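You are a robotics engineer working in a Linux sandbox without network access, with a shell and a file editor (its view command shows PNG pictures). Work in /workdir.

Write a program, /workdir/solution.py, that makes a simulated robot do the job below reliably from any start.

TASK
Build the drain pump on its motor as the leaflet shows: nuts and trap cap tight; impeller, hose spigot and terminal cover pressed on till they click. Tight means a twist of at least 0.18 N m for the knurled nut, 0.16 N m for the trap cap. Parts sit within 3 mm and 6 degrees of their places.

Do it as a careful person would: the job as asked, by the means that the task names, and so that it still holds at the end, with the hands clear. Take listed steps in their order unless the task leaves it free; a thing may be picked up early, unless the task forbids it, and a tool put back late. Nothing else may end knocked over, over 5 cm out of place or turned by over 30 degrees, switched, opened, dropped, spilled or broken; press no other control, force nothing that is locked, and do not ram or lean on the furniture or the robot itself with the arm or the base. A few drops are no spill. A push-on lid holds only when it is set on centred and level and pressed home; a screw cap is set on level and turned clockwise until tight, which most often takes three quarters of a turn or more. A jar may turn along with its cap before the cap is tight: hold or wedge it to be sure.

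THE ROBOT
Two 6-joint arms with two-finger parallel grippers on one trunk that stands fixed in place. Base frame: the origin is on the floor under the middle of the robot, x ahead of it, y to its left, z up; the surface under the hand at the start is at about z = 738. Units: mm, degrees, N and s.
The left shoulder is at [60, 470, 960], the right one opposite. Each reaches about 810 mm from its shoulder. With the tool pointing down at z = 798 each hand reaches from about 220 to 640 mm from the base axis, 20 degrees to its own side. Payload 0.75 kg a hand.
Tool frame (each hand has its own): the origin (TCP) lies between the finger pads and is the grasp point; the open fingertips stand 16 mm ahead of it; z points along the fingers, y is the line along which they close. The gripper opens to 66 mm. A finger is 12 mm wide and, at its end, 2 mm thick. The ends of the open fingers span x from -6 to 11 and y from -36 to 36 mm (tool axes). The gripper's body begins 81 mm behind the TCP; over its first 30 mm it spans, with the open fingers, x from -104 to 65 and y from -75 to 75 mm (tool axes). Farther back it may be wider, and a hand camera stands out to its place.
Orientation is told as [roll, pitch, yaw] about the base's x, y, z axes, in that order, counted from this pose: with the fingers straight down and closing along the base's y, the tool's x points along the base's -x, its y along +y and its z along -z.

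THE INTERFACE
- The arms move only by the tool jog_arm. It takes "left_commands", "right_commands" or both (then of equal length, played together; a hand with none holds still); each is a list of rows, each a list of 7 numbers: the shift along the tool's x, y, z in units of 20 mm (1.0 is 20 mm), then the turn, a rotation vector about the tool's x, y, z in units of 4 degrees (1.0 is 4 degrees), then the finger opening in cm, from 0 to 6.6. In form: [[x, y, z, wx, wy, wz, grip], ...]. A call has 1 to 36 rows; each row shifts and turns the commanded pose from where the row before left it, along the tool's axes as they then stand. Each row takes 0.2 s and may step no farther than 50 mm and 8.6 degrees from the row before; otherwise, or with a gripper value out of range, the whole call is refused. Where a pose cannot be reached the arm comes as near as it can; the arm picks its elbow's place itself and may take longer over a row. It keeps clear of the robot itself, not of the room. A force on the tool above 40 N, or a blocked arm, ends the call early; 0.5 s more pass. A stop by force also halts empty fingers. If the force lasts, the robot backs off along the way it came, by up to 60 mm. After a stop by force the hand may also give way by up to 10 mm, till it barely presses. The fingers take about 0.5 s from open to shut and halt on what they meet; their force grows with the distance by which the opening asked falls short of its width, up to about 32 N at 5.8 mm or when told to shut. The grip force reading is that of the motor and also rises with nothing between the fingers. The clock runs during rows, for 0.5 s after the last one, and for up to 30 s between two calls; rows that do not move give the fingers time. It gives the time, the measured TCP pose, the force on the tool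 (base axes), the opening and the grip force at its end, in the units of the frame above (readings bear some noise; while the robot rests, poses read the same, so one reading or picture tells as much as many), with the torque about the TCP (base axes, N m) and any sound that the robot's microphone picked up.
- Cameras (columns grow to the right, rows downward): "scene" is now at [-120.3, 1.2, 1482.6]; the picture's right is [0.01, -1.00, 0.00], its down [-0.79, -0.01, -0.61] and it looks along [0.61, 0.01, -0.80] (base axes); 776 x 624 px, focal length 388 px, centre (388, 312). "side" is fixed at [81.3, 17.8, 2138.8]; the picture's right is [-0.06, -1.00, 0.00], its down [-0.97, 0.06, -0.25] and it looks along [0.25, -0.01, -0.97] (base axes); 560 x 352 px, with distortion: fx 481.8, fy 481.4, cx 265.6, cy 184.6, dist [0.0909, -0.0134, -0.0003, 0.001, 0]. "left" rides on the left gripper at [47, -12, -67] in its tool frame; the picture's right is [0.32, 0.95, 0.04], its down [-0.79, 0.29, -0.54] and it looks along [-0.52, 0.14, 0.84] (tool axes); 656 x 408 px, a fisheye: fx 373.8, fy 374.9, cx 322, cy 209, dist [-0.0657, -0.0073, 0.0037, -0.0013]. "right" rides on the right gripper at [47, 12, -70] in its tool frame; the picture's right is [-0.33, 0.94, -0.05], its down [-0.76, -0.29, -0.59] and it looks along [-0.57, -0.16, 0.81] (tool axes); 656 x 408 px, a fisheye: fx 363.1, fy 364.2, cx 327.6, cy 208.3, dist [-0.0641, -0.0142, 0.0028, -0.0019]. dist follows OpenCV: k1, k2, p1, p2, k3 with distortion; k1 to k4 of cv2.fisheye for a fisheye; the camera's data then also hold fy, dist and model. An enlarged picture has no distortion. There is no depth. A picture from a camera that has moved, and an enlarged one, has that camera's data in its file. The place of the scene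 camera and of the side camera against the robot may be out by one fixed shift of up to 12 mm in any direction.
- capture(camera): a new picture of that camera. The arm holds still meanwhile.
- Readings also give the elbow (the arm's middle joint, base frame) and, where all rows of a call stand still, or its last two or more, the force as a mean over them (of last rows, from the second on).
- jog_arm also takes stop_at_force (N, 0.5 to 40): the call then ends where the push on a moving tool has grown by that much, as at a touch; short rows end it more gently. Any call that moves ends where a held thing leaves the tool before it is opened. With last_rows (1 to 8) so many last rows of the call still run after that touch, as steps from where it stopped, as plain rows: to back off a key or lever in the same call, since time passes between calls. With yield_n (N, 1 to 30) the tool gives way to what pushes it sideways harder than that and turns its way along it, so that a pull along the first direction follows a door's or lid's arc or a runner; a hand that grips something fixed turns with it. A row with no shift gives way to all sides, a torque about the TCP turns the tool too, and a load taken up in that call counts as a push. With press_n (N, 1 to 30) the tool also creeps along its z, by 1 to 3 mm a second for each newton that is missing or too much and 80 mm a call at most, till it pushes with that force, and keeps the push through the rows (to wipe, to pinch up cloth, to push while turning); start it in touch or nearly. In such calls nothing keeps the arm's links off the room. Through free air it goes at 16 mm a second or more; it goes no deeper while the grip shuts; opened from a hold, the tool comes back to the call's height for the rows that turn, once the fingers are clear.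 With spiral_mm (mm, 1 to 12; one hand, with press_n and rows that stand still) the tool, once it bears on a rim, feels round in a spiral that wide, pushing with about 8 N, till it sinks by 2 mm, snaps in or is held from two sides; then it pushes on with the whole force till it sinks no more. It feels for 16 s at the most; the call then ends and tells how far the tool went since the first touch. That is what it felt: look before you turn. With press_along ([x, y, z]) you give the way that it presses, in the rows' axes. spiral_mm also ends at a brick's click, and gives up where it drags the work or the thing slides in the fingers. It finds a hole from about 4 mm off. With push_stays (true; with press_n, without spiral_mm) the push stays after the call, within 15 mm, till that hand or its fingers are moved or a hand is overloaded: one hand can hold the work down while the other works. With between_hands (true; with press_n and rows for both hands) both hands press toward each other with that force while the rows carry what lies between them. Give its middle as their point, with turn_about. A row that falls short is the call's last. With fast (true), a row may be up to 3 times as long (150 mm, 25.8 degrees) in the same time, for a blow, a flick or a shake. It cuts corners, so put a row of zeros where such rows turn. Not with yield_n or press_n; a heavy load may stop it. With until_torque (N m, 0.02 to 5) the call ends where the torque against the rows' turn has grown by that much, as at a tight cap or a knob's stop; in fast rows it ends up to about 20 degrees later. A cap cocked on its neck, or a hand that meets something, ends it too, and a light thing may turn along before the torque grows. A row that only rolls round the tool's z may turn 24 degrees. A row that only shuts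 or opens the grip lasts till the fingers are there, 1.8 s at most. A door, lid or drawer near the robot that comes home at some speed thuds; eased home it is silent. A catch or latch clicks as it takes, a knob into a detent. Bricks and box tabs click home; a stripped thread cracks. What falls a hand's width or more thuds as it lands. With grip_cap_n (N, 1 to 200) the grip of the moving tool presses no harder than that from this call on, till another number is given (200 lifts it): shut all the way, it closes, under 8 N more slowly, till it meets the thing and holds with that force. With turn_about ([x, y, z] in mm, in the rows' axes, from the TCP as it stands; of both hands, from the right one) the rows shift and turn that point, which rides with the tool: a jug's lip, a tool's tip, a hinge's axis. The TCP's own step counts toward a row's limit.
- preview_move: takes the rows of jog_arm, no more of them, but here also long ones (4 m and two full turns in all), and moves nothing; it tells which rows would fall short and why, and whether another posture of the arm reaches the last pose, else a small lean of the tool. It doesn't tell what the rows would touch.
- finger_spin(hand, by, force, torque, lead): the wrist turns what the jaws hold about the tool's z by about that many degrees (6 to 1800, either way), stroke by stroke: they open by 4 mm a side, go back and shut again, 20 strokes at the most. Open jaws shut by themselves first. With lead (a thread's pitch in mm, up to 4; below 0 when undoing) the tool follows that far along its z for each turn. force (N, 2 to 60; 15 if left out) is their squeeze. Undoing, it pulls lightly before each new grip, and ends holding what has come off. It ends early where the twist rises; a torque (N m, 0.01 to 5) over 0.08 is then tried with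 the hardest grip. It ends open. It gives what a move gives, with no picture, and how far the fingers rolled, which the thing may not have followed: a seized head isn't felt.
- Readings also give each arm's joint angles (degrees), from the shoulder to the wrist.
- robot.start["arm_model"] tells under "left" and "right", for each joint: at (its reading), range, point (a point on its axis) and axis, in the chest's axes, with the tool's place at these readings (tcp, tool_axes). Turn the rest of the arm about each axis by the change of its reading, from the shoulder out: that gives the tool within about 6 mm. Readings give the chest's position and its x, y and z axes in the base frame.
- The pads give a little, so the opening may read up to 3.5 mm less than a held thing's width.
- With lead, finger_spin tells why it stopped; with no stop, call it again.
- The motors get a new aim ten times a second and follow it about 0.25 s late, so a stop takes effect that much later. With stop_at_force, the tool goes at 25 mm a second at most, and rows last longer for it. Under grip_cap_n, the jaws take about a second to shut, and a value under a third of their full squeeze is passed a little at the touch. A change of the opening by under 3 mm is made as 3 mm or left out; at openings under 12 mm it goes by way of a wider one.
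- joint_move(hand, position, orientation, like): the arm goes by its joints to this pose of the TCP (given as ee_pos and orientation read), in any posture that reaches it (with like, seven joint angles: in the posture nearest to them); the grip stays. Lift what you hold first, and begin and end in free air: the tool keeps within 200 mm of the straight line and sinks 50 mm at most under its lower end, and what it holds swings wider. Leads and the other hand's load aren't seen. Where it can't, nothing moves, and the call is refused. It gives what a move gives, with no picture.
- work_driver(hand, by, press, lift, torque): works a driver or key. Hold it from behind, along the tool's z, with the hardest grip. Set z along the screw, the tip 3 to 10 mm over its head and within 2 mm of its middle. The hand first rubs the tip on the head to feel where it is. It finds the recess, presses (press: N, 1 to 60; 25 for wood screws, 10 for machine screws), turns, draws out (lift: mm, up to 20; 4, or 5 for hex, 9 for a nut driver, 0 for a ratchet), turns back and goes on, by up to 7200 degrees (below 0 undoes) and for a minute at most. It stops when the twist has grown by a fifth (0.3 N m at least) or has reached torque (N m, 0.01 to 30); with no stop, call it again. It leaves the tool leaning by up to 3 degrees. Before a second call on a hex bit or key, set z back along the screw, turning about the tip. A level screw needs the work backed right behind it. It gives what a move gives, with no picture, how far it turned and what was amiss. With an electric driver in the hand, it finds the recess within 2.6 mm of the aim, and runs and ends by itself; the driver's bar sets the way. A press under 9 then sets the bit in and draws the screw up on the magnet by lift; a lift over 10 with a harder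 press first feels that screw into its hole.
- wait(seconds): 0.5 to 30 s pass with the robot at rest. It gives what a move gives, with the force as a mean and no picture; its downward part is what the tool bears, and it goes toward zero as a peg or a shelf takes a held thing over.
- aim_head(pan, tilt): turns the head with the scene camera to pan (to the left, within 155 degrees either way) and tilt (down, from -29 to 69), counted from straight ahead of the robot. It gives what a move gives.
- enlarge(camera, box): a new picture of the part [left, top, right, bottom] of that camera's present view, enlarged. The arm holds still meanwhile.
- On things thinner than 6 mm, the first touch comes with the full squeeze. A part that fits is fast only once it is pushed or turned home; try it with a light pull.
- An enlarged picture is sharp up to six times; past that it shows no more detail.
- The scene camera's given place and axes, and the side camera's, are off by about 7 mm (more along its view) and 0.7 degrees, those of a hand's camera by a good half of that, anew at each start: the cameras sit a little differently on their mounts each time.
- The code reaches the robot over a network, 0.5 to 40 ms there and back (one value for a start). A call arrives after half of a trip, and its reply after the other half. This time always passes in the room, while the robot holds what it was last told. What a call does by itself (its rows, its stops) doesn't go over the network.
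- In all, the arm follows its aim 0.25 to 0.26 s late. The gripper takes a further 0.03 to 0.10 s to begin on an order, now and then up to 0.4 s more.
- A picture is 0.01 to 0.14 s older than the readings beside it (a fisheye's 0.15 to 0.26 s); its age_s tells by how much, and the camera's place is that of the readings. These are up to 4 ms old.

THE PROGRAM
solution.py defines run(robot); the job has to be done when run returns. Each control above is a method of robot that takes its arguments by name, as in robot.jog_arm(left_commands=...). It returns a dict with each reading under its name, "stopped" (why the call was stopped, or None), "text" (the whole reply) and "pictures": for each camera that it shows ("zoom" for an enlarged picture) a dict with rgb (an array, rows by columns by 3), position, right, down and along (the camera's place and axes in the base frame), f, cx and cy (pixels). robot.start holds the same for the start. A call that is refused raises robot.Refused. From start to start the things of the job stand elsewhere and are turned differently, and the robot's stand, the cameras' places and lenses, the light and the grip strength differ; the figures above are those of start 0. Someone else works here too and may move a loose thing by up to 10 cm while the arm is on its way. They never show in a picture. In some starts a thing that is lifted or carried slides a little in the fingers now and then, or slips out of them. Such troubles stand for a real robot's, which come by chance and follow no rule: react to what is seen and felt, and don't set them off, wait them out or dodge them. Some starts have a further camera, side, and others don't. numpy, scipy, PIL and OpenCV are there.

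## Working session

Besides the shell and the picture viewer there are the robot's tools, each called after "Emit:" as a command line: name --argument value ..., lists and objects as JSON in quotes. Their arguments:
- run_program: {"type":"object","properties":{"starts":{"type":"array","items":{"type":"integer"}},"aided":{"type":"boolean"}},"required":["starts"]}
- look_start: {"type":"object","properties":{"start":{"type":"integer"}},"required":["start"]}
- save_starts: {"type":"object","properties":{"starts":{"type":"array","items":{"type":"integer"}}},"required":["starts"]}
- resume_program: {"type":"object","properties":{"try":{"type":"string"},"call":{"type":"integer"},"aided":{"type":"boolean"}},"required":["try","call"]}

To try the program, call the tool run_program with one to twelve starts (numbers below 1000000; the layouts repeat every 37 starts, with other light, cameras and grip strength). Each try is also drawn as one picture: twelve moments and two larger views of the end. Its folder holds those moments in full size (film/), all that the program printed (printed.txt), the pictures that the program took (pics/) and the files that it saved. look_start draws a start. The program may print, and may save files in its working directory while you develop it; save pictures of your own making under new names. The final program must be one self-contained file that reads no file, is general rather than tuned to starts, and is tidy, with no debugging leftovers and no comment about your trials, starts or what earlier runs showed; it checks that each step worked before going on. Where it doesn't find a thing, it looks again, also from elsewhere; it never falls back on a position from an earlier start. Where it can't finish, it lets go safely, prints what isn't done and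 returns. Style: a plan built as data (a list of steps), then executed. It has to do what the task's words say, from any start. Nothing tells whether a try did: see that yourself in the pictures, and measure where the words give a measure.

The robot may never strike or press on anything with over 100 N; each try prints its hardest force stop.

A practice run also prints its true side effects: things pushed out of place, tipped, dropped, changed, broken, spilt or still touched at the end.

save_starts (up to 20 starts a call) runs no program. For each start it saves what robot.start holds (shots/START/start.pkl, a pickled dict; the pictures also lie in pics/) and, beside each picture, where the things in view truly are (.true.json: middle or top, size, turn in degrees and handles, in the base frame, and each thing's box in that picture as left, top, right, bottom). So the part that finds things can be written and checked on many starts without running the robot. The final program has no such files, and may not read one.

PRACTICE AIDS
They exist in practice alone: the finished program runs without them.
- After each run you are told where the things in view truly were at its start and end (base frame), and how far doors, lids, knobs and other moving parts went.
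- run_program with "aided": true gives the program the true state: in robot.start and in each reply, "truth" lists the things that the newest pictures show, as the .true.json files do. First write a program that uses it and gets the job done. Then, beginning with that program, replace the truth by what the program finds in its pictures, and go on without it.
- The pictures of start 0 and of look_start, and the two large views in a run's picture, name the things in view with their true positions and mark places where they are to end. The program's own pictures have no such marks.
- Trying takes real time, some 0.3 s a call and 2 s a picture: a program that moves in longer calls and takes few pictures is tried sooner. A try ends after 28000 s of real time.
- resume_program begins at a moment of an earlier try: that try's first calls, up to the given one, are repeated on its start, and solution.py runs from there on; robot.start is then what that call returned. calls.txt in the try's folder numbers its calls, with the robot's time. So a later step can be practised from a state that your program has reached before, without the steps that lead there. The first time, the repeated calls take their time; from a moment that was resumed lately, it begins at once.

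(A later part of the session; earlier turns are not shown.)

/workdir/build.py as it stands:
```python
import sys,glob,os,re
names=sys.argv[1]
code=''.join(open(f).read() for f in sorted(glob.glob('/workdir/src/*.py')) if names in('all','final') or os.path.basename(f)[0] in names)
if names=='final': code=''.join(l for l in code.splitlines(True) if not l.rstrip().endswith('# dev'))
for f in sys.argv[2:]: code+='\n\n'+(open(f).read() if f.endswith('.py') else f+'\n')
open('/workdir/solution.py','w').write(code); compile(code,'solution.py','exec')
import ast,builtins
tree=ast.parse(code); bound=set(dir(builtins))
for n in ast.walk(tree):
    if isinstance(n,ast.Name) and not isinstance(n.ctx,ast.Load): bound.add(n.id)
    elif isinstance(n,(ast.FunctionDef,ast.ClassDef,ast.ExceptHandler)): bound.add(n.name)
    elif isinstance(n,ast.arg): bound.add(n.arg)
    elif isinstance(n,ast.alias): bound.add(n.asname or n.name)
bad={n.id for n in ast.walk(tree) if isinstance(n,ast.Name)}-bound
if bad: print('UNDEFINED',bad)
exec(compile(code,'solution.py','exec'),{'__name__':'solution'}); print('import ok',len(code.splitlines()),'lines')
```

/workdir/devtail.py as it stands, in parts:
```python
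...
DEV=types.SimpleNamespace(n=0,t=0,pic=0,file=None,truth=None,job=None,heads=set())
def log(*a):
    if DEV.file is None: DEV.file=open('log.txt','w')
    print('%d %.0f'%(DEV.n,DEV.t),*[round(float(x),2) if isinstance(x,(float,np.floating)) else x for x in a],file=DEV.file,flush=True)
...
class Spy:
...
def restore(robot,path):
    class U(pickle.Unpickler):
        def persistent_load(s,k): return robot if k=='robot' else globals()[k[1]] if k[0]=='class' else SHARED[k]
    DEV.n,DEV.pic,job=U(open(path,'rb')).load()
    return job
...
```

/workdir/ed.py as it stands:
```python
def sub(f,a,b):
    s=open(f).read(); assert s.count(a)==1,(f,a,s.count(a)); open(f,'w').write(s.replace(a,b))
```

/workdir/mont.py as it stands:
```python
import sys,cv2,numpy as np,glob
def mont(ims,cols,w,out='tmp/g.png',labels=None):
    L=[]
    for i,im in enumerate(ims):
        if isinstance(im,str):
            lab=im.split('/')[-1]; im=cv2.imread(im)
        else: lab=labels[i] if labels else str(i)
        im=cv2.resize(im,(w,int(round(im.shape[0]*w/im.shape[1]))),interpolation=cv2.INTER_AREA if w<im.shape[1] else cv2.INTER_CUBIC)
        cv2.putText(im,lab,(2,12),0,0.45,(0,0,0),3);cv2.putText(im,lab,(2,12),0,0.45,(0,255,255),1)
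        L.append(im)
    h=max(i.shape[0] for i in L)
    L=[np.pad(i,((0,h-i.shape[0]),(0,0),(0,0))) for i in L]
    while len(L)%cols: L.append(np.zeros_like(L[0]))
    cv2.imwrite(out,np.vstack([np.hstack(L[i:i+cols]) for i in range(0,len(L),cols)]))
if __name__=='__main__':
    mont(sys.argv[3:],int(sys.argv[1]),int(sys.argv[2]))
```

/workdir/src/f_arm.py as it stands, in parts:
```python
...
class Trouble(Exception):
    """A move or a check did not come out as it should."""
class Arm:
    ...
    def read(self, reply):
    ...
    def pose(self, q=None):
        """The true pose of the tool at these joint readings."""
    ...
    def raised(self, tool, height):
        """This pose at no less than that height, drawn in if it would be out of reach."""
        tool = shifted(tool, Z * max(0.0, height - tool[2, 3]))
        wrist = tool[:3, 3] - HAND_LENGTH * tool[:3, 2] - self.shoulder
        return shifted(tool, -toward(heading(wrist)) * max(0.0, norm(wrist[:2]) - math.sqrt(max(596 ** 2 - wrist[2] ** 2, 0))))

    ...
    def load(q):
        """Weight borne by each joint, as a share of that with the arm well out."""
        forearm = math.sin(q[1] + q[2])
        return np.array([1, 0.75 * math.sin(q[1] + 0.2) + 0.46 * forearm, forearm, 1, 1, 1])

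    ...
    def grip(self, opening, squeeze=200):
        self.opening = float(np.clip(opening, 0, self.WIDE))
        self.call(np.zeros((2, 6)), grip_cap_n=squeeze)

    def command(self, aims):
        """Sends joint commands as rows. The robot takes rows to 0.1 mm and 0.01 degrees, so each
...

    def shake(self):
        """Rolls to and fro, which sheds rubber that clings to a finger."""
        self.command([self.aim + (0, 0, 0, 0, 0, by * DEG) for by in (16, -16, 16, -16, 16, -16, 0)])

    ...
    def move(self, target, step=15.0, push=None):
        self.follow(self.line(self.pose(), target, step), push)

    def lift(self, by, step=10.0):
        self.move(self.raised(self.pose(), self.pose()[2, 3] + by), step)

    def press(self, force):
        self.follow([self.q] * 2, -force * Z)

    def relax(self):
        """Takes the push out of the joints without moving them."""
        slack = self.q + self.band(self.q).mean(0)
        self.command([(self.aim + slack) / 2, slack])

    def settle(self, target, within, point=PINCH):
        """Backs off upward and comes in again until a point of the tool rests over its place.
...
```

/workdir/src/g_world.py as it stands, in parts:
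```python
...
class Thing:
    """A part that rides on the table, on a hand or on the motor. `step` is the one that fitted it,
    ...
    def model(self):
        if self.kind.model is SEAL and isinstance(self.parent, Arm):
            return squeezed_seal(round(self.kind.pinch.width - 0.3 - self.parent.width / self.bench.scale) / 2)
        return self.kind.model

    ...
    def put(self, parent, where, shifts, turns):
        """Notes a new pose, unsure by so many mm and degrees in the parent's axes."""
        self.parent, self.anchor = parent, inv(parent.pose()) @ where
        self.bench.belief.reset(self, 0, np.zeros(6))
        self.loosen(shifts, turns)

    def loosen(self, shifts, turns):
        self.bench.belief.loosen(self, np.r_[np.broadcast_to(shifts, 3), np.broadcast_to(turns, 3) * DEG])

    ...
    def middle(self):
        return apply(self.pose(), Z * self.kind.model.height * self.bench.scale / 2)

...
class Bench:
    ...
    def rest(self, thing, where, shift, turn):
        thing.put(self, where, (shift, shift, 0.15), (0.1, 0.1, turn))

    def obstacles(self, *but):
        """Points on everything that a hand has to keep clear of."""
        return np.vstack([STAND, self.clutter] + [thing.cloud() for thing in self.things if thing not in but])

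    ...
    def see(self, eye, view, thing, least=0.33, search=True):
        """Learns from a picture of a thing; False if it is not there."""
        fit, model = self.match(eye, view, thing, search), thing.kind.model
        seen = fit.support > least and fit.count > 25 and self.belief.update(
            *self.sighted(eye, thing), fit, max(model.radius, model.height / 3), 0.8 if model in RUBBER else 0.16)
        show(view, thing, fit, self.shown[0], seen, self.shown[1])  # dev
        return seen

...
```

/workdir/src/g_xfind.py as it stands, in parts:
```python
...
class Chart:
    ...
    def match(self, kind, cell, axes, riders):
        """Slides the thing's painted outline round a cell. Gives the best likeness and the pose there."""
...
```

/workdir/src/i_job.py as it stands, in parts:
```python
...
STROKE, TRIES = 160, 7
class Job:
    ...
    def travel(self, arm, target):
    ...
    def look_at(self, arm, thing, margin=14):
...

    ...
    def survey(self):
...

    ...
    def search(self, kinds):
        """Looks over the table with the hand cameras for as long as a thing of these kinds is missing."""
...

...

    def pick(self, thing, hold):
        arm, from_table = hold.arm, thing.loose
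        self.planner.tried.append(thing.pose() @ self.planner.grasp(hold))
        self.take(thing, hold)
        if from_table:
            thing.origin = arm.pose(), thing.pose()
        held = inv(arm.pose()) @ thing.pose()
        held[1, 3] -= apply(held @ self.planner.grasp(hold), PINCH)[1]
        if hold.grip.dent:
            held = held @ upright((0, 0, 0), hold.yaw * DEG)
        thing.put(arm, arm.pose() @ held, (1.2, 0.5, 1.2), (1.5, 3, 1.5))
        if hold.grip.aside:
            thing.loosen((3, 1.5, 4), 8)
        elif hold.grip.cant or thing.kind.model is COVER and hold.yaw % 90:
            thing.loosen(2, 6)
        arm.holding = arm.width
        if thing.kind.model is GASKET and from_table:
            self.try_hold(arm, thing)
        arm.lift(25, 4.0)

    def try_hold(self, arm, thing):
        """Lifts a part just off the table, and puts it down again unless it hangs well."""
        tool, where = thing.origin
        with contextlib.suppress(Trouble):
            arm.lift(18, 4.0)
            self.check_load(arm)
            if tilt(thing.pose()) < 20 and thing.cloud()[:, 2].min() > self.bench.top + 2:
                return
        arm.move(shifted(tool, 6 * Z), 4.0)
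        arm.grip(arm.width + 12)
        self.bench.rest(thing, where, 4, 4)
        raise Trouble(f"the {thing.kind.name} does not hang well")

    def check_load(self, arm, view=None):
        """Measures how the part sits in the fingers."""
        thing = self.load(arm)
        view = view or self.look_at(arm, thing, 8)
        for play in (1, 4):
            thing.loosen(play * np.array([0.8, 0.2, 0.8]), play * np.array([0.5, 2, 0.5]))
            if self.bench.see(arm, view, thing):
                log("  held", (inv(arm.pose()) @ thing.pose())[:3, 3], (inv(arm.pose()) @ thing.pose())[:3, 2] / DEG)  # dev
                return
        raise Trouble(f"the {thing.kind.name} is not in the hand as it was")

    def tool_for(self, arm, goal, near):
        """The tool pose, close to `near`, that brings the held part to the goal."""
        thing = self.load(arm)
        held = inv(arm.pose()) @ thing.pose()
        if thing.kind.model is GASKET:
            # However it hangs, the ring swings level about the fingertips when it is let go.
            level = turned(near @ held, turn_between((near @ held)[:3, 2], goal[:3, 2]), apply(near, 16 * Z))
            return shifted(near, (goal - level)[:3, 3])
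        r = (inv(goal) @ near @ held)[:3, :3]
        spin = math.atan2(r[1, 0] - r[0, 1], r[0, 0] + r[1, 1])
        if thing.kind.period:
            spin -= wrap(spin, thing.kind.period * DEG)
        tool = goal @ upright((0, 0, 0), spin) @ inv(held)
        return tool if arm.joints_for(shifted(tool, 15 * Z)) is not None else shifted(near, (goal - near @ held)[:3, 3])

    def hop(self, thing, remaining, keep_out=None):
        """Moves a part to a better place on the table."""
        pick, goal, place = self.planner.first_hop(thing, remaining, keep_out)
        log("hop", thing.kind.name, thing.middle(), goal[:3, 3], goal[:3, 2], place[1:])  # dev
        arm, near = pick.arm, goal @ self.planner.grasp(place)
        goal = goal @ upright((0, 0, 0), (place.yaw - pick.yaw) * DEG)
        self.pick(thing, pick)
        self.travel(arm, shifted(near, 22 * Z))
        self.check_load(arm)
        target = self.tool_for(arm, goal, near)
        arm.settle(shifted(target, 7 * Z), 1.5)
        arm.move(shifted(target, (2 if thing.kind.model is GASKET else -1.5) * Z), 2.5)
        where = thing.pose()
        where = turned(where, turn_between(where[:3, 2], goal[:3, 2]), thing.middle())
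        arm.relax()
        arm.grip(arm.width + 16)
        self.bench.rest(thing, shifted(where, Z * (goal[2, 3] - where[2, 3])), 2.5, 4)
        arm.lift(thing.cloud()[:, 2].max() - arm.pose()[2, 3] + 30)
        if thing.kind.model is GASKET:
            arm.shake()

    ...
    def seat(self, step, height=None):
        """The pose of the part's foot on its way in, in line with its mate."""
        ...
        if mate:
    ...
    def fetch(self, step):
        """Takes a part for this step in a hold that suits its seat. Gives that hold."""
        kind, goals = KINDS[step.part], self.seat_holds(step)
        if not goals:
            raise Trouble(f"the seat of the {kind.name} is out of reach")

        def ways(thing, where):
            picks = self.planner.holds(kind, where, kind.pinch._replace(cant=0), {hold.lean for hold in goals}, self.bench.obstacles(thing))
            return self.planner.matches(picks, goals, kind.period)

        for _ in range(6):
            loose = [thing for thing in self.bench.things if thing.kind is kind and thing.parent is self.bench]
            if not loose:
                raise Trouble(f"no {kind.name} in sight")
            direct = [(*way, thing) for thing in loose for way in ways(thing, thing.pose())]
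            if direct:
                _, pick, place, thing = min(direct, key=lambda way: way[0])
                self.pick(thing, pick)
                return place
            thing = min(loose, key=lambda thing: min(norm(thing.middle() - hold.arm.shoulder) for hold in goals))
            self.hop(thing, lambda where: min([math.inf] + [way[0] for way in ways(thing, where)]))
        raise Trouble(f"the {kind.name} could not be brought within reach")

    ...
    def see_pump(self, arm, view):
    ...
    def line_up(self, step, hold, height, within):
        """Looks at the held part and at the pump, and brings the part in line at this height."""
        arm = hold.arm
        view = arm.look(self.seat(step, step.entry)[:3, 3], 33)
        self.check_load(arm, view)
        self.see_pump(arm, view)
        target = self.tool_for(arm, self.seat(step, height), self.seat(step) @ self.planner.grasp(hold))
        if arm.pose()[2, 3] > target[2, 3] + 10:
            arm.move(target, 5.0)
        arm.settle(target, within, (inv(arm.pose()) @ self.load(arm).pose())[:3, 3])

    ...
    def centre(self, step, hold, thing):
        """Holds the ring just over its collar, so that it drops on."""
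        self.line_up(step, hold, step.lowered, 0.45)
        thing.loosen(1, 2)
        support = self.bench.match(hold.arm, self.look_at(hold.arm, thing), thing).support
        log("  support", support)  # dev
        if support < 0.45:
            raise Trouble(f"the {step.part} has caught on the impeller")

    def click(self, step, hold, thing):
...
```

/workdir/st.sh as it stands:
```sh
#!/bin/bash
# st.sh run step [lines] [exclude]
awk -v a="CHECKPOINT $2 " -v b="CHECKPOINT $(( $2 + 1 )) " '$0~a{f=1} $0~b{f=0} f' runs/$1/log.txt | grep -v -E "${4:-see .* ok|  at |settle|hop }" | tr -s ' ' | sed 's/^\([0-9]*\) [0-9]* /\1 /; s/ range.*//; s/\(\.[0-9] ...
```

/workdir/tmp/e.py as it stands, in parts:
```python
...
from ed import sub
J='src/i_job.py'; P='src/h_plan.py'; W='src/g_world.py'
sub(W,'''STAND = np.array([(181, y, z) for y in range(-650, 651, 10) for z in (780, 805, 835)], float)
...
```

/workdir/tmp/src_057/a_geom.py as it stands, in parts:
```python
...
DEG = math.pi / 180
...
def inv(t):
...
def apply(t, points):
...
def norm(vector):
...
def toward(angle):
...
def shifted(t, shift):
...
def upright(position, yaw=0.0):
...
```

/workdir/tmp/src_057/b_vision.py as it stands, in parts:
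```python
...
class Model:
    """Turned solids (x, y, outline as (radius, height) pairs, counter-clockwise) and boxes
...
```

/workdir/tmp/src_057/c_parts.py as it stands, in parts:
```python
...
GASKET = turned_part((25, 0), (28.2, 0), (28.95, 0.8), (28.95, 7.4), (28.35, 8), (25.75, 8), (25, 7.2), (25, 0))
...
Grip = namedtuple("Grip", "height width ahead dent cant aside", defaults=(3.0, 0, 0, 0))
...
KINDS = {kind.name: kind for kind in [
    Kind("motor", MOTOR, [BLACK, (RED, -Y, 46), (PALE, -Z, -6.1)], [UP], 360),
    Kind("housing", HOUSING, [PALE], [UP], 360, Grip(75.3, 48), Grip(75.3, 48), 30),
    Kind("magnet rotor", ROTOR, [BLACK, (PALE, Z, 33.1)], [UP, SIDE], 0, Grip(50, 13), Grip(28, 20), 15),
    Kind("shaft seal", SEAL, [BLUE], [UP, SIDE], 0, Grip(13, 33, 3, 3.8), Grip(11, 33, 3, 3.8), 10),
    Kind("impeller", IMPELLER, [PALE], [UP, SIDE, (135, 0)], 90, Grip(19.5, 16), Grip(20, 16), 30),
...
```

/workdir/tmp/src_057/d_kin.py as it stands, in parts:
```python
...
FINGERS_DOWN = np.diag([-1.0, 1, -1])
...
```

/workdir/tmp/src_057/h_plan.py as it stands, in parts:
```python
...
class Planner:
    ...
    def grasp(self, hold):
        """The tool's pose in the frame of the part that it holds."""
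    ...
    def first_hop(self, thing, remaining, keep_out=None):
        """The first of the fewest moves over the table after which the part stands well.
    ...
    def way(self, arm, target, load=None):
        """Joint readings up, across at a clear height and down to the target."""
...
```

```bash
cd /workdir && cat > gi.sh <<'E'
r=$1; shift
for s in $*; do echo "== $s"; awk '/CHECKPOINT 3/{f=1} /CHECKPOINT 4/{f=0} f' runs/${r}_start$s/log.txt | grep -E "take|width|held|lowered|support|seated|TRUTH|TROUBLE|MOVED|mend|see [0-9]+ gasket" | grep -v '!' | cut -d' ' -f3- | tr -s ' '| sed -e 's/gasket ring//; s/ ([78].*//; s/\(ok\|NO\) \([0-9.]*\) .*/\2/; s/\(\.[0-9]\)[0-9]\([] ]\)/\1\2/g; s/tilt None.*//; s/\(held[^]]*\]\).*/\1/; s/ see /#/; s/was stopped.*left the tool.*/DROP/; s/held//'| cut -c1-60 | head -${N:-60} | tr '\n' ';' | sed 's/;take/\ntake/g' | tr -s ' ' | grep -E "lowered|TROUBLE"; done
E
chmod +x gi.sh; ./gi.sh 060 3 5 12 14 15 16 17 | cut -c1-520
```

```text
== 3
take right 0 120;#40 0.43; width 2.3 4.2 0.8;#41 0.48; [ 1.7 25.9 23.6];#42 0.52; [ 1.5 26.1 24.5];#43 0.49; [ 1.3 26.1 24.7]; lowered [-0.9 1.4 3.4 ] -0.37;#44 0.47; [ 0.9 26.1 25.0]; support 0.38;TROUBLE the has caught on the impeller;#45 0.81
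take right 0 165;#47 0.69; width 2.1 4.2 0.3;#48 0.59; [ 2.7 25.8 20.9];#49 0.48; [ 2.8 25.8 21.0];#50 0.47; [ 2.9 25.8 21.0]; lowered [-0.5 0.0 3.5] 3.15;#51 0.5; [ 2.9 25.7 21.2 ]; support 0.55;#52 0.63; seated True [ 0.7 -0.1 0.1] 4.66;#53 0.68; seated True [ 0.9 0.0 -0.3] 3.85; TRUTH [ 0.7 0.8 -0.4] ;
== 5
take right 0 315;#43 0.37; width 2.4 4.1 0.1;#44 0.61; [ 2.2 25.5 21.5];#45 0.55; [ 2.8 25.3 22.5];#46 0.59; [ 2.8 25.2 22.9]; lowered [0.2 0.0 1.2 ] 1.23;#47 0.64; [ 2.7 25.1 22.2]; support 0.16;TROUBLE the has caught on the impeller;#48 0.87
take right 0 285;#50 0.65; width 1.8 4.1 0.7;#51 0.6; [ 5.6 26.5 22.6];#52 0.27;#52 0.39; [16.3 25.7 25.7];#53 0.42; [16.5 25.3 24.2]; lowered [ 0.5 -0.8 -2.1] 1.69;#54 0.19;#54 0.17;TROUBLE the is not in the hand as it was; MOVED magnet rotor [351.0, -70.0, 809.0] tilt 95 by 40.97; MOVED shaft seal [354.0, -56.0, 808.0] ; MOVED [322.0, -92.0, 811.0] ; MOVED impeller [365.0, -39.0, 806.0] tilt 95 by 71.57;#55 0.87
== 12
take left 0 315;#33 0.74; width 2.3 3.7 1.9;#34 0.65; [ 2.7 -23.5 21.0];#35 0.59; [ 2.2 -23.5 21.4];#36 0.58; [ 1.9 -23.4 21.4]; lowered [-0.5 -0.2 7.1] 3.15;#37 0.52; [ 2.1 -23.2 21.2]; support 0.54;#38 0.69; seated True [-0.0 0.8 0.2] 0.87;#39 0.71; seated True [-0.0 0.8 0.3] 0.72; TRUTH [0.6 1.1 0.1] ;
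== 14
take right 0 120;#43 0.8; width 2.8 4.0 2.9;#44 0.42; [ 0.1 25.6 24.1];#45 0.38;#45 0.43; [-1.8 24.3 34.0];#46 0.39; [-2.8 24.2 36.6]; lowered [-5.2 3.8 10.2] 0.94;#47 0.33; [-1.3 24.8 37.4]; support 0.26;TROUBLE the has caught on the impeller; MOVED [390.0, -104.0, 827.0] ;#48 0.86
take right 0 180;#50 0.76; width 2.5 4.0 3.0;#51 0.64; [ 4.1 25.7 21.0];#52 0.57; [ 3.4 25.6 21.6];#53 0.58; [ 3.0 25.6 21.9]; lowered [-0.7 -0.2 5.1] 0.57;#54 0.59; [ 3.4 25.6 22.0]; support 0.51;#55 0.73; seated True [ 0.1 -0.6 0.1] 0.62;#56 0.74; seated True [ 0.1 -0.7 0.2] 0.45; TRUTH [ 0.9 -0.2 -0.3] ;
== 15
take left 0 330;#45 0.73; width 2.8 4.0 3.1;#46 0.29;#46 0.51; [ 1.1 -30.5 12.4 ];#47 0.56; [ 1.1 -30.2 11.9];#48 0.56; [ 1.1 -29.9 11.4]; lowered [-1.6 -0.1 11.7] 0.0;#49 0.38; [ 1.0 -29.7 9.8]; support 0.53;#50 0.26;#50 0.63; seated True [-7.5 1.7 16.2] 32.97;#51 0.65; seated True [-7.6 1.6 16.3] 33.17; TRUTH [-9.5 2.5 15. ] ;hop [416.2 152.4 811.8] [414. 372. 738.0] [0. 0. 1.] (0, 0,
take left 0 0;#54 0.69; width 0.6 4.0 28.7;#55 0.64; [ 3.1 -25.4 19.3];#56 0.63; [ 3.0 -25.4 19.5];#57 0.64; [ 2.9 -25.4 19.6]; lowered [-0.5 0.1 5.7] 0.44;#58 0.68; [ 3.0 -25.3 19.8]; support 0.68;#59 0.13;#59 0.21; seated False [-0. -0.0 35. ] 0.08;#60 0.13;#60 0.24; seated False [-0. -0.0 7. ] 0.08;TROUBLE the does not show on its seat; MOVED [275.0, 442.0, 1053.0] ; MOVED rotor block [416.0, 253.0, 769.0] tilt 90 by None;#70 0.27;#70 0.27; seated False [-0.2 -0.9 7.5 ] 14.93;#71 0.16;#71 0.23; seated False [-0.
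== 16
take left 0 315;#48 0.77; width 2.5 3.7 1.2;#49 0.6; [ 0.4 -18.0 24.2];TROUBLE the does not hang well; MOVED [531.0, 182.0, 747.0] ;#50 0.83;#51 0.81;hop [536.3 176.7 740.9 ] [426. 60. 737.1] [0. 0. 1.] (0, 31
take right 0 330;#58 0.74; width 2.5 3.7 2.1;#59 0.6; [-0.4 20.3 22.6];#60 0.68;#60 0.68; [-3.9 17.6 26.3];#61 0.57; [-2.3 17.2 29.2]; lowered [ 2.0 -1.3 -0.8] -0.74;#62 0.44; [-4.1 16.9 26.3];TROUBLE the right arm DROP;TROUBLE the right arm DROP; MOVED magnet rotor [406.0, -117.0, 803.0] tilt 92 by 36.18; MOVED shaft seal [412.0, -106.0, 804.0] ; MOVED [444.0, -209.0, 896.0] ; MOVED impeller [423.0, -92.0, 802.0] tilt 92 by 57.1;#63 0.88;#63 0.88
take right 0 15;#65 0.74; width 2.2 3.7 3.2;#66 0.59; [ 1.0 22.8 19.7];#67 0.59; [ 1.9 22.7 20.0];#68 0.58; [ 2.1 22.8 20.1];TROUBLE the right arm DROP; MOVED magnet rotor [406.0, -118.0, 803.0] tilt 95 by 35.53; MOVED shaft seal [413.0, -107.0, 804.0] ; MOVED impeller [422.0, -92.0, 800.0] tilt 95 by 57.15;
== 17
take left 0 315;#31 0.72; width 3.1 4.1 0.6; width 2.2 4.1 0.3;#32 0.67; [ 4.7 -26.8 23.6];#33 0.61; [ 3.7 -26.3 24.1];#34 0.62; [ 3.7 -26.2 24.4]; lowered [0.0 0.1 2.4] -0.03;#35 0.61; [ 3.8 -26.2 24.5 ]; support 0.62;#36 0.69; seated True [ 0.5 -0.5 -0.0] 1.3;#37 0.7; seated True [ 0.5 -0.6 -0.0] 1.01; TRUTH [ 1. -0.8 -0.6] ;
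```

```bash
cd /workdir; grep "CHECKPOINT 3" runs/060_start*/log.txt | cut -d/ -f2- | tr '\n' ';'; cat > exp13.py <<'E'
def oval(dent,inner=25.1,outer=28.85,height=8):
    def radius(r,a): return r+dent*(0.9*math.cos(a)**2-math.sin(a)**2)
    A=np.linspace(0,2*math.pi,37)
    rims=[[radius(r,a)*toward(a)+z*Z for a in A] for r in (inner,outer) for z in (0.3,height-0.3)]
    return Model(blockers=[(radius(inner,a)+0.4,radius(outer,a)-0.5,-outer/12,outer/12,0.4,height-0.4,a) for a in A[1:]],lines=[p for rim in rims for p in zip(rim,rim[1:])])
OV=types.SimpleNamespace(m=None)
_model=Thing.model.fget
Thing.model=property(lambda s: OV.m if s.kind.model is GASKET and isinstance(s.parent,Arm) else _model(s))
def tr(job,arm):
    t=[t for t in DEV.truth if t['name']=='gasket ring']
    if t: log('  true',apply(inv(arm.pose()),t[0]['centre']).round(1),'size',t[0]['size'],'z',t[0].get('foot_top_z'))
def experiment(path,cases):
  def g(robot):
    job=restore(Spy(robot),path.replace('startK','start'+os.getcwd().split('start')[-1])); b=job.bench; kind=KINDS['gasket ring']
    log('scale',b.scale)
    for stretch,ahead,lean in cases:
      try:
        job.search([kind])
        thing=[t for t in b.things if t.kind is kind][0]
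        holds={}
        for l in (lean,15,28,40):
            holds=holds or job.planner.holds(kind,thing.pose(),Grip(7,39,ahead),(l,),b.obstacles(thing))
        hold=min(holds,key=holds.get); arm=hold.arm; G=job.planner.grasp(hold); w0=50*b.scale-11
        log('CASE',stretch,ahead,hold.lean,arm.side)
        job.travel(arm,arm.raised(shifted(thing.pose()@G,36*Z),0)); arm.grip(66)
        thing.loosen((4,4,0),0); assert b.see(arm,job.look_at(arm,thing),thing)
        T=thing.pose()@G; arm.opening=w0-12
        arm.settle(shifted(T,20*Z),1.0); arm.move(T,6.); arm.settle(T,0.8); arm.press(3); arm.relax()
        arm.grip(w0+stretch); log('  width',arm.width-w0)
        thing.origin=arm.pose(),thing.pose(); OV.m=oval(-stretch/2)
        held=inv(arm.pose())@thing.pose()@upright((0,0,0),hold.yaw*DEG); held[1,3]=0
        thing.put(arm,arm.pose()@held,(2,1,2),(3,6,3))
        for k in range(3):
            if k==1: arm.lift(25,4.)
            if k==2:
                P=arm.pose(); job.travel(arm,pose((330,330*arm.sign,950),FINGERS_DOWN)); job.travel(arm,P)
            v=job.look_at(arm,thing,8); thing.loosen(1.5,(2,5,2))
            def sup(d): OV.m=oval(d); return b.match(arm,v,thing).support
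            d=max(np.arange(-stretch/2-2,min(1.1,-stretch/2+3.1),1.),key=sup); OV.m=oval(d); log('  dent',d)
            job.check_load(arm,v); tr(job,arm)
        arm.move(shifted(thing.origin[0],2*Z),4.); arm.grip(w0-9); b.rest(thing,thing.origin[1],3,3); arm.lift(36); arm.grip(66)
        b.see(arm,job.look_at(arm,thing),thing); log('  moved',(thing.pose()-thing.origin[1])[:3,3])
      except (Trouble,AssertionError) as t:
        log('TROUBLE',t); arm.grip(20); arm.lift(30); b.things.remove(thing); job.survey()
  return g
E
python build.py all devtail.py exp13.py "run=guarded(experiment('/workdir/runs/060_startK/cp/3.pkl',[(4,5,0),(7,5,0),(10,5,0),(7,3,0),(7,7,0),(7,5,28)]))"
```

```text
060_start12/log.txt:183 289 CHECKPOINT 3 call 183;060_start14/log.txt:242 383 CHECKPOINT 3 call 242;060_start15/log.txt:264 425 CHECKPOINT 3 call 264;060_start16/log.txt:327 484 CHECKPOINT 3 call 327;060_start17/log.txt:175 268 CHECKPOINT 3 call 175;060_start3/log.txt:218 334 CHECKPOINT 3 call 218;060_start5/log.txt:230 366 CHECKPOINT 3 call 230;import ok 2061 lines
```

```bash
cd /workdir; grep -l -i -E "inside|inner" exp*.py; ls runs | grep -E "^04[0-9]" | tr '\n' ' '; grep -n -i "inside" exp[5-8].py exp1[01].py | head
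```

```text
exp13.py
040_start1 040_start10 040_start16 040_start19 040_start2 040_start3 041_start19 041_start2 042_start19 042_start2 043_start19 043_start2 044_start10 044_start19 044_start2 045_start0 045_start10 045_start16 045_start19 045_start2 045_start3 045_start4 046_start0 046_start10 046_start16 046_start19 046_start2 046_start3 046_start4 047_start4 048_start0 048_start12 048_start17 048_start2 048_start3 048_start4 049_start12 049_start17 049_start2 049_start3 
```

Emit:
resume_program --try "060_start17" --call 175 --aided true

```text
start 17: the program ran to its end; ended at 286 s after 13 calls; force stops 0; side effects: dp gasket is still touched; picture: runs/061_start17/film.png
truly, at the start (base frame, mm): pump motor middle [297.0, 35.0, 808.0], turned 173.0 degrees; magnet rotor middle [524.0, 354.0, 782.0], turned 84.0 degrees; shaft seal middle [433.0, -96.0, 757.0]; gasket ring middle [337.0, 461.0, 753.0]; pump housing middle [409.0, 236.0, 788.0], turned -98.0 degrees; check valve middle [440.0, -11.0, 763.0], turned -73.0 degrees; coin strainer middle [252.0, -145.0, 770.0], turned 173.0 degrees; impeller middle [424.0, -330.0, 761.0], turned -103.0 degrees; knurled nut middle [307.0, 361.0, 758.0], turned -4.0 degrees; knurled nut middle [246.0, 462.0, 758.0], turned 44.0 degrees; knurled nut middle [231.0, -268.0, 758.0], turned 77.0 degrees; hose spigot middle [439.0, -212.0, 766.0], turned -125.0 degrees; trap cap middle [537.0, -256.0, 764.0], turned 62.0 degrees; terminal cover middle [559.0, -148.0, 760.0], turned -122.0 degrees; rotor block middle [285.0, 219.0, 780.0], turned 94.0 degrees
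truly, at the end (base frame, mm): pump motor middle [284.0, 54.0, 808.0], turned 180.0 degrees; magnet rotor middle [284.0, 41.0, 798.0], turned 23.0 degrees; shaft seal middle [283.0, 40.0, 808.0]; gasket ring middle [337.0, 462.0, 753.0]; pump housing middle [409.0, 236.0, 788.0], turned -98.0 degrees; check valve middle [440.0, -11.0, 763.0], turned -73.0 degrees; coin strainer middle [252.0, -145.0, 770.0], turned 173.0 degrees; impeller middle [284.0, 41.0, 832.0], turned -46.0 degrees; knurled nut middle [307.0, 361.0, 758.0], turned -4.0 degrees; knurled nut middle [246.0, 462.0, 758.0], turned 44.0 degrees; knurled nut middle [231.0, -268.0, 758.0], turned 77.0 degrees; hose spigot middle [439.0, -212.0, 766.0], turned -125.0 degrees; trap cap middle [537.0, -256.0, 764.0], turned 62.0 degrees; terminal cover middle [559.0, -148.0, 760.0], turned -122.0 degrees; rotor block middle [285.0, 219.0, 780.0], turned 94.0 degrees; grease can middle [734.0, 470.0, 825.0], turned -72.0 degrees
EXC KeyError('size')
```

```bash
cd /workdir && sed -i "s/,'size',t\[0\]\['size'\],'z',t\[0\].get('foot_top_z'))/)/" exp13.py && python build.py all devtail.py exp13.py "run=guarded(experiment('/workdir/runs/060_startK/cp/3.pkl',[(4,5,0),(7,5,0),(10,5,0),(7,3,0),(7,7,0),(14,5,0)]))"
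```

```text
import ok 2061 lines
```

Emit:
resume_program --try "060_start17" --call 175 --aided true

```text
start 17: the program ran to its end; ended at 464 s after 170 calls; force stops 1, the hardest at 40 N; side effects: none; picture: runs/062_start17/film.png
truly, at the start (base frame, mm): pump motor middle [297.0, 35.0, 808.0], turned 173.0 degrees; magnet rotor middle [524.0, 354.0, 782.0], turned 84.0 degrees; shaft seal middle [433.0, -96.0, 757.0]; gasket ring middle [337.0, 461.0, 753.0]; pump housing middle [409.0, 236.0, 788.0], turned -98.0 degrees; check valve middle [440.0, -11.0, 763.0], turned -73.0 degrees; coin strainer middle [252.0, -145.0, 770.0], turned 173.0 degrees; impeller middle [424.0, -330.0, 761.0], turned -103.0 degrees; knurled nut middle [307.0, 361.0, 758.0], turned -4.0 degrees; knurled nut middle [246.0, 462.0, 758.0], turned 44.0 degrees; knurled nut middle [231.0, -268.0, 758.0], turned 77.0 degrees; hose spigot middle [439.0, -212.0, 766.0], turned -125.0 degrees; trap cap middle [537.0, -256.0, 764.0], turned 62.0 degrees; terminal cover middle [559.0, -148.0, 760.0], turned -122.0 degrees; rotor block middle [285.0, 219.0, 780.0], turned 94.0 degrees
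truly, at the end (base frame, mm): pump motor middle [284.0, 54.0, 808.0], turned 180.0 degrees; shaft seal middle [283.0, 40.0, 808.0]; gasket ring middle [334.0, 479.0, 753.0]; pump housing middle [409.0, 236.0, 788.0], turned -98.0 degrees; check valve middle [440.0, -11.0, 763.0], turned -73.0 degrees; coin strainer middle [252.0, -145.0, 770.0], turned 173.0 degrees; impeller middle [284.0, 41.0, 832.0], turned -46.0 degrees; knurled nut middle [307.0, 361.0, 758.0], turned -4.0 degrees; knurled nut middle [246.0, 462.0, 758.0], turned 44.0 degrees; knurled nut middle [231.0, -268.0, 758.0], turned 77.0 degrees; hose spigot middle [439.0, -212.0, 766.0], turned -125.0 degrees; trap cap middle [537.0, -256.0, 764.0], turned 62.0 degrees; terminal cover middle [559.0, -148.0, 760.0], turned -122.0 degrees; rotor block middle [285.0, 219.0, 780.0], turned 94.0 degrees
```

```bash
cd /workdir && grep -E "CASE|width|dent|held|true|moved|TROUBLE|see .* gasket" runs/062_start17/log.txt | cut -d' ' -f3- | tr -s ' ' | sed 's/ see /#/; s/gasket ring \(ok\|NO\) \([0-9.]*\) .*/\2/; s/\(\.[0-9]\)[0-9]\([] ]\)/\1\2/g' | tr '\n' ';' | sed 's/CASE/\nCASE/g' | tr -s ' '
```

```text
CASE 4 5 0 left;#31 0.72; width 3.6; dent 0.0;#32 0.39; held [ 3.9 2.7 16.0] [ 0.8 -1.0 -57.2]; true [ 0.8 -2.9 12.2]; dent 0.0;#33 0.27;#33 0.34; held [ 6.9 -0.5 28.6] [ -3.1 2.5 -57.1]; true [-1.1 -2.6 35.8]; dent -3.0;#34 0.38; held [ 6.5 -0.5 34.0] [ 3.7 8.2 -56.5]; true [-1.4 -3.9 35.8];#35 0.45; moved [-0.5 1.5 -0.1];
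CASE 7 5 0 left;#36 0.43; width 6.93; dent -5.5;#37 0.36; held [ 4.4 -1.7 18.7 ] [ 5.5 -9.1 -56.2]; true [ 0.4 -1.3 13.1]; dent -0.5;#38 0.31;#38 0.37; held [ 7.5 -0.6 30.4] [ -0.1 0.6 -57.2]; true [ 0.7 -1.2 37.3]; dent -1.5;#39 0.41; held [ 7.5 -0.1 34.9] [ 1.6 -1.3 -57.2]; true [ 1.6 -1.1 35.5];#40 0.48; moved [-0.8 3.2 0.0];
CASE 10 5 0 left;#41 0.47; width 9.57; dent -3.0;#42 0.32;#42 0.3;TROUBLE the gasket ring is not in the hand as it was;#43 0.87;
CASE 7 3 0 left;#44 0.39;TROUBLE the left arm was stopped in row 5 (left hand): the force on the tool passed its limit at 40 N (the readings are from after the stop); the commanded pose is now the measured one;#45 0.87;
CASE 7 7 0 left;#46 0.41; width 5.67; dent -1.5;#47 0.32;#47 0.32;TROUBLE the gasket ring is not in the hand as it was;#48 0.8;
CASE 14 5 0 left;#49 0.41; width 13.57; dent -8.0;#50 0.26;#50 0.2;TROUBLE the gasket ring is not in the hand as it was;#51 0.86;
```

```bash
cd /workdir && V=runs/062_start17/v; python mont.py 3 400 $V/031.jpg $V/032.jpg $V/035.jpg $V/037.jpg $V/042.jpg $V/050.jpg
```

```text
(no output)
```

View /workdir/tmp/g.png

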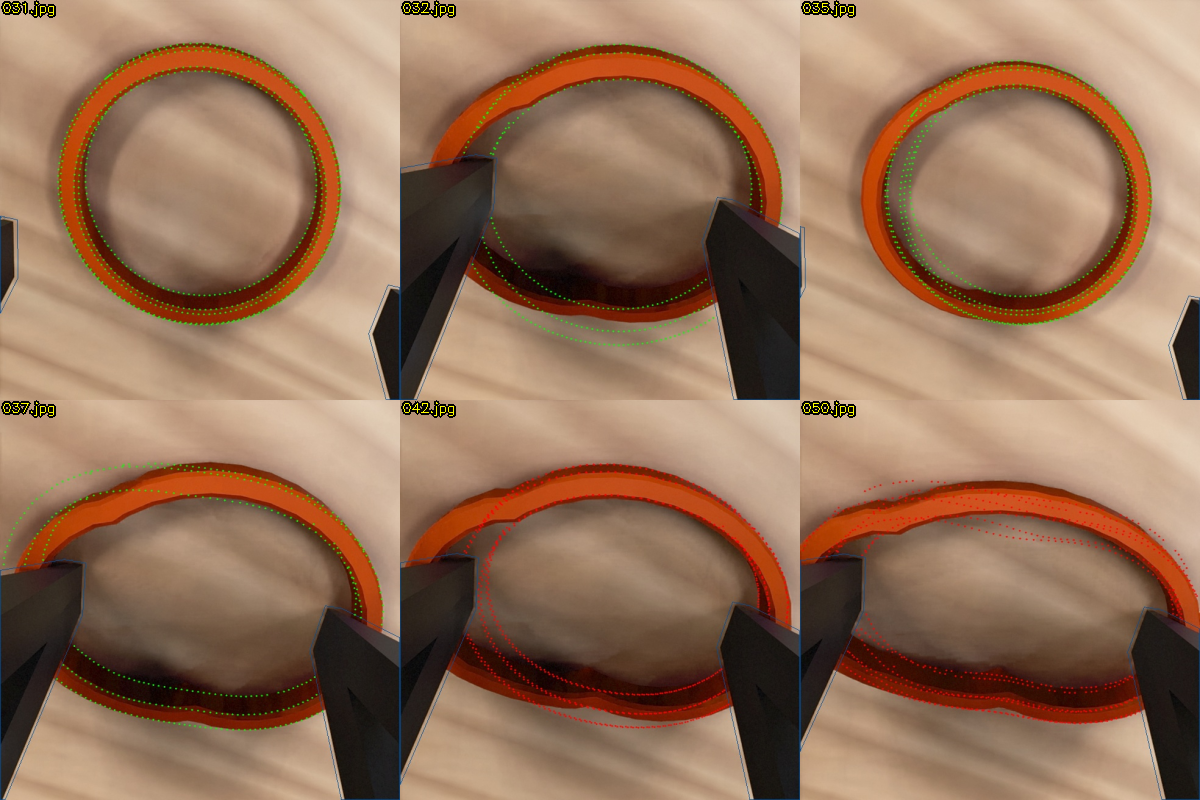

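```bash
cd /workdir; N=22 ./gl.sh 060 3 5 | cut -c1-420; grep -B7 "passed its limit" runs/060_start3/log.txt | head -9 | cut -c1-130; python mont.py 4 380 runs/060_start3/v/040.jpg runs/060_start5/v/043.jpg runs/060_start5/v/047.jpg runs/060_start3/v/053.jpg
```

```text
== 3
take left 0 0; see 37 0.71; settle 1 [-0.7 -0.6 -0.9 ]; settle 1 [ 0.1 -0.5 0.3]; down [ 0.2 -0.1 0.8]; width 2.1 4.2 1.0; see 38 0.54; held [ 2.6 -26.2 21.6] [ 8.1 -9.9 -55.8]; see 39 0.64; held [ 2.7 -26.3 22.2] [ 8.0 -10.1 -55.8]; settle 1 [-0.4 -0.3 -0.6]
take right 0 120; see 40 0.43; settle 1 [ 1.0 -0.2 -0.9]; settle 1 [ 0.4 -0.5 0.3]; down [ 0.0 -0.5 -0.2]; width 2.3 4.2 0.8; see 41 0.48; held [ 1.7 25.9 23.6] [ 6.4 5.3 -56.6]; see 42 0.52; held [ 1.5 26.1 24.5] [ 8.3 6.6 -56.2]; settle 1 [-1.1 -0.0 -0.4];
== 5
take left 0 345; see 37 0.64; settle 1 [-0.2 0.1 -0.0]; settle 0 [-0.5 -0.0 0.4]; down [ 0.3 -0.0 -0.0]; width 2.4 4.1 0.5; see 38 0.51; held [ 3.3 -26.2 21.4] [ -0.5 -9.6 -56.4]; see 39 0.54; held [ 2.9 -26.2 22.3] [ 1.9 -9.9 -56.3]; settle 1 [-0.5 0.3 -1.1]
take right 15 75; see 40 0.51; settle 3 [-0.1 -0.0 0.4]; settle 2 [-0.2 -0.3 1.0]; down [ 0.4 -0.6 -1.2]; width 2.1 4.1 1.0; see 41 0.6; held [ 5.0 25.4 23.1 ] [-14.0 10.0 -54.6]; see 42 0.61; held [ 5.3 25.5 23.3] [-14.0 10.4 -54.5]; settle 1 [ 0.2 0.0 -0.5];
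138 223   see 26 impeller ok 0.72 611 [ 0.8  0.1 -0.7 -0.1  0.1  0.4] range 0.77 Bench 129
139 225   settle 1 [ 0.01 -0.24 -0.38] [ 0.11 -0.04  0.04 -0.31 -0.06  0.35]
140 226   at [0.84 0.15 0.35]
140 226   settle 0 [-0.7  -0.24 -0.55] [ 0.11 -0.04  0.04 -0.31 -0.06  0.35]
141 228   width 15.5 16.99 33.2
145 234   see 27 impeller ok 0.51 496 [-1.9  1.6 -2.4  4.1  1.1 -3.4] range 0.53 Arm 102
145 234   held [10.44  1.06 31.15] [-16.71  -3.61 -54.69]
147 237    ! jog_arm {'stopped': 'stopped in row 6 (right hand): the force on the tool passed its limit at 45 N (the readings are 
147 237 TROUBLE the right arm was stopped in row 6 (right hand): the force on the tool passed its limit at 45 N (the readings are 
```

View /workdir/tmp/g.png

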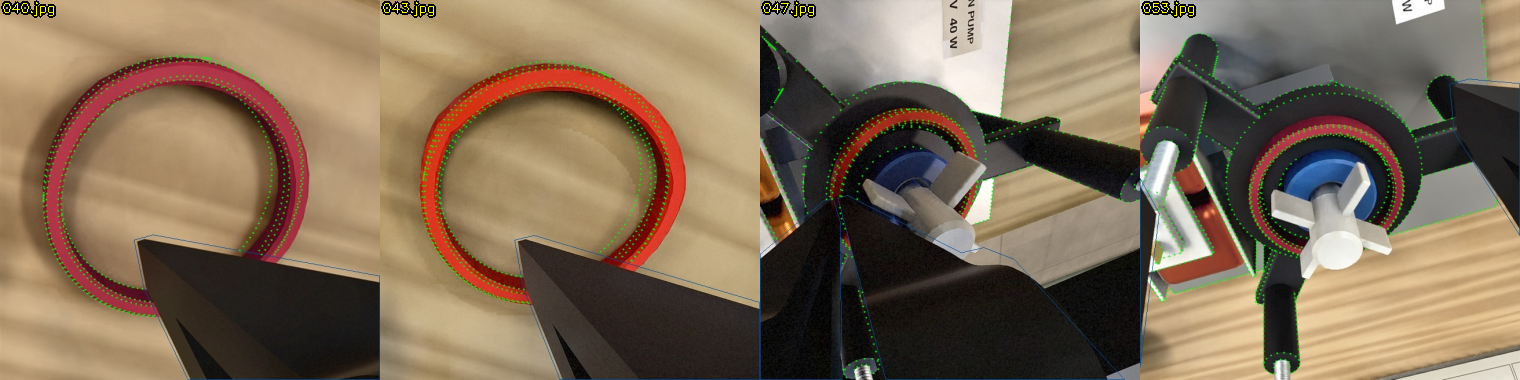

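```bash
cd /workdir && python - <<'E'
from ed import sub
f='src/i_job.py'
sub(f,'''        """Holds the ring just over its collar, so that it drops on."""
        self.line_up(step, hold, step.lowered, 0.45)
        thing.loosen(1, 2)
        support = self.bench.match(hold.arm, self.look_at(hold.arm, thing), thing).support
        log("  support", support)  # dev
        if support < 0.45:
            raise Trouble(f"the {step.part} has caught on the impeller")
''','''        """Holds the ring just over its collar, so that it drops on. It is let go in any case:
        on the way back up it could catch under the impeller and pull the rotor out."""
        with contextlib.suppress(Trouble):
            self.line_up(step, hold, step.lowered, 0.45)
''')
s=open(f).read()
i=s.index("    def try_hold(self"); j=s.index("    def check_load(self")
s=s[:i]+'''    def hangs_well(self, arm, thing, play=1.0):
        """Whether the ring has neither swivelled nor ridden up in the fingers, and droops but little."""
        tool, where = thing.origin
        moved = (inv(arm.pose()) @ thing.pose() - inv(tool) @ where)[:3, 3]
        log("  hangs", moved)  # dev
        return (np.abs(moved - 4.5 * Z) < play * np.array([3.0, 3.5, 3.5])).all()

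    def try_hold(self, arm, thing, play):
        """Shakes the ring just over the table, and puts it down again unless it hangs well."""
        tool, where = thing.origin
        with contextlib.suppress(Trouble):
            arm.lift(18, 4.0)
            arm.shake(9)
            self.check_load(arm)
            if self.hangs_well(arm, thing, play):
                return True
        arm.move(shifted(tool, 7 * Z), 4.0)
        arm.grip(arm.width + 12)
        self.bench.rest(thing, where, 5, 4)
        arm.lift(15, 4.0)
        arm.shake()
        return False

'''+s[j:]
open(f,'w').write(s)
sub(f,'''    def pick(self, thing, hold):
''','''    def pick(self, thing, hold, play=1.0):
        """Takes a part and lifts it; False if it had to be put down again."""
''')
sub(f,'''        if thing.kind.model is GASKET and from_table:
            self.try_hold(arm, thing)
        arm.lift(25, 4.0)
''','''        if thing.kind.model is GASKET and from_table and not self.try_hold(arm, thing, play):
            return False
        arm.lift(25, 4.0)
        return True
''')
sub(f,'''        pick, goal, place = self.planner.first_hop(thing, remaining, keep_out)
        log("hop", thing.kind.name, thing.middle(), goal[:3, 3], goal[:3, 2], place[1:])  # dev
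        arm, near = pick.arm, goal @ self.planner.grasp(place)
        goal = goal @ upright((0, 0, 0), (place.yaw - pick.yaw) * DEG)
        self.pick(thing, pick)
''','''        for _ in range(TRIES):
            pick, goal, place = self.planner.first_hop(thing, remaining, keep_out)
            log("hop", thing.kind.name, thing.middle(), goal[:3, 3], goal[:3, 2], place[1:])  # dev
            if self.pick(thing, pick, 1.7):
                break
        else:
            raise Trouble(f"the {thing.kind.name} does not hang well")
        arm, near = pick.arm, goal @ self.planner.grasp(place)
        goal = goal @ upright((0, 0, 0), (place.yaw - pick.yaw) * DEG)
''')
sub(f,'''                self.pick(thing, pick)
                return place
            thing = min(loose, key=lambda thing: min(norm(thing.middle() - hold.arm.shoulder) for hold in goals))
            self.hop(thing, lambda where: min([math.inf] + [way[0] for way in ways(thing, where)]))
        raise Trouble(f"the {kind.name} could not be brought within reach")''','''                if self.pick(thing, pick):
                    return place
            else:
                thing = min(loose, key=lambda thing: min(norm(thing.middle() - hold.arm.shoulder) for hold in goals))
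                self.hop(thing, lambda where: min([math.inf] + [way[0] for way in ways(thing, where)]))
        raise Trouble(f"the {kind.name} could not be taken")''')
sub(f,'''        for _ in range(6):
            loose = [''','''        for _ in range(9):
            loose = [''')
sub(f,'''        self.check_load(arm, view)
        self.see_pump(arm, view)
        target = self.tool_for(arm, self.seat(step, height)''','''        self.check_load(arm, view)
        if self.load(arm).kind.model is GASKET and height == step.hover and not self.hangs_well(arm, self.load(arm), 1.25):
            raise Trouble(f"the {step.part} has slipped in the fingers")
        self.see_pump(arm, view)
        target = self.tool_for(arm, self.seat(step, height)''')
sub(f,'''            if thing.kind.model is GASKET:
                return short < 8
''','''            if thing.kind.model is GASKET:
                return True
''')
sub('src/f_arm.py','''    def shake(self):
        """Rolls to and fro, which sheds rubber that clings to a finger."""
        self.command([self.aim + (0, 0, 0, 0, 0, by * DEG) for by in (16, -16, 16, -16, 16, -16, 0)])''','''    def shake(self, by=16):
        """Rolls to and fro, which sheds rubber that is barely held or clings to a finger."""
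        self.command([self.aim + (0, 0, 0, 0, 0, way * by * DEG) for way in (1, -1, 1, -1, 1, -1, 0)])''')
E
./st.sh 060_start3 2 14 "zzz"; V=runs/060_start3/v;  python mont.py 2 450 $V/026.jpg $V/027.jpg
```

```text
134 CHECKPOINT 2 call 134
134 hop impeller [ 629.4 -282.9 747.0] [ 474. -492. 735.1] [0. 0. 1.] (15, 345, Grip(height=20, width=16, ahead=3.0, dent=0, cant=
134 take impeller right 15 345 (20, 16, 3.0, 0, 0, 0)
138 see 26 impeller ok 0.7 611 [ 0.8 0.1 -0.7 -0.1 0.1 0.4]
139 settle 1 [ 0.0 -0.2 -0.3] [ 0.1 -0.0 0.0 -0.3 -0.0 0.3]
140 at [0.8 0.1 0.3]
140 settle 0 [-0.7 -0.2 -0.5] [ 0.1 -0.0 0.0 -0.3 -0.0 0.3]
141 width 15.5 16.9 33.2
145 see 27 impeller ok 0.5 496 [-1.9 1.6 -2.4 4.1 1.1 -3.4]
145 held [10.4 1.0 31.1] [-16.7 -3.6 -54.6]
147 ! jog_arm {'stopped': 'stopped in row 6 (right hand): the force on the tool passed its limit at 45 N (the readings are from af
147 TROUBLE the right arm was stopped in row 6 (right hand): the force on the tool passed its limit at 45 N (the readings are from
148 MOVED hose spigot [484.0, -482.0, 750.0] tilt 90 by 99.97
149 ! jog_arm {'stops so far': '1, the hardest at 45 N'}
```

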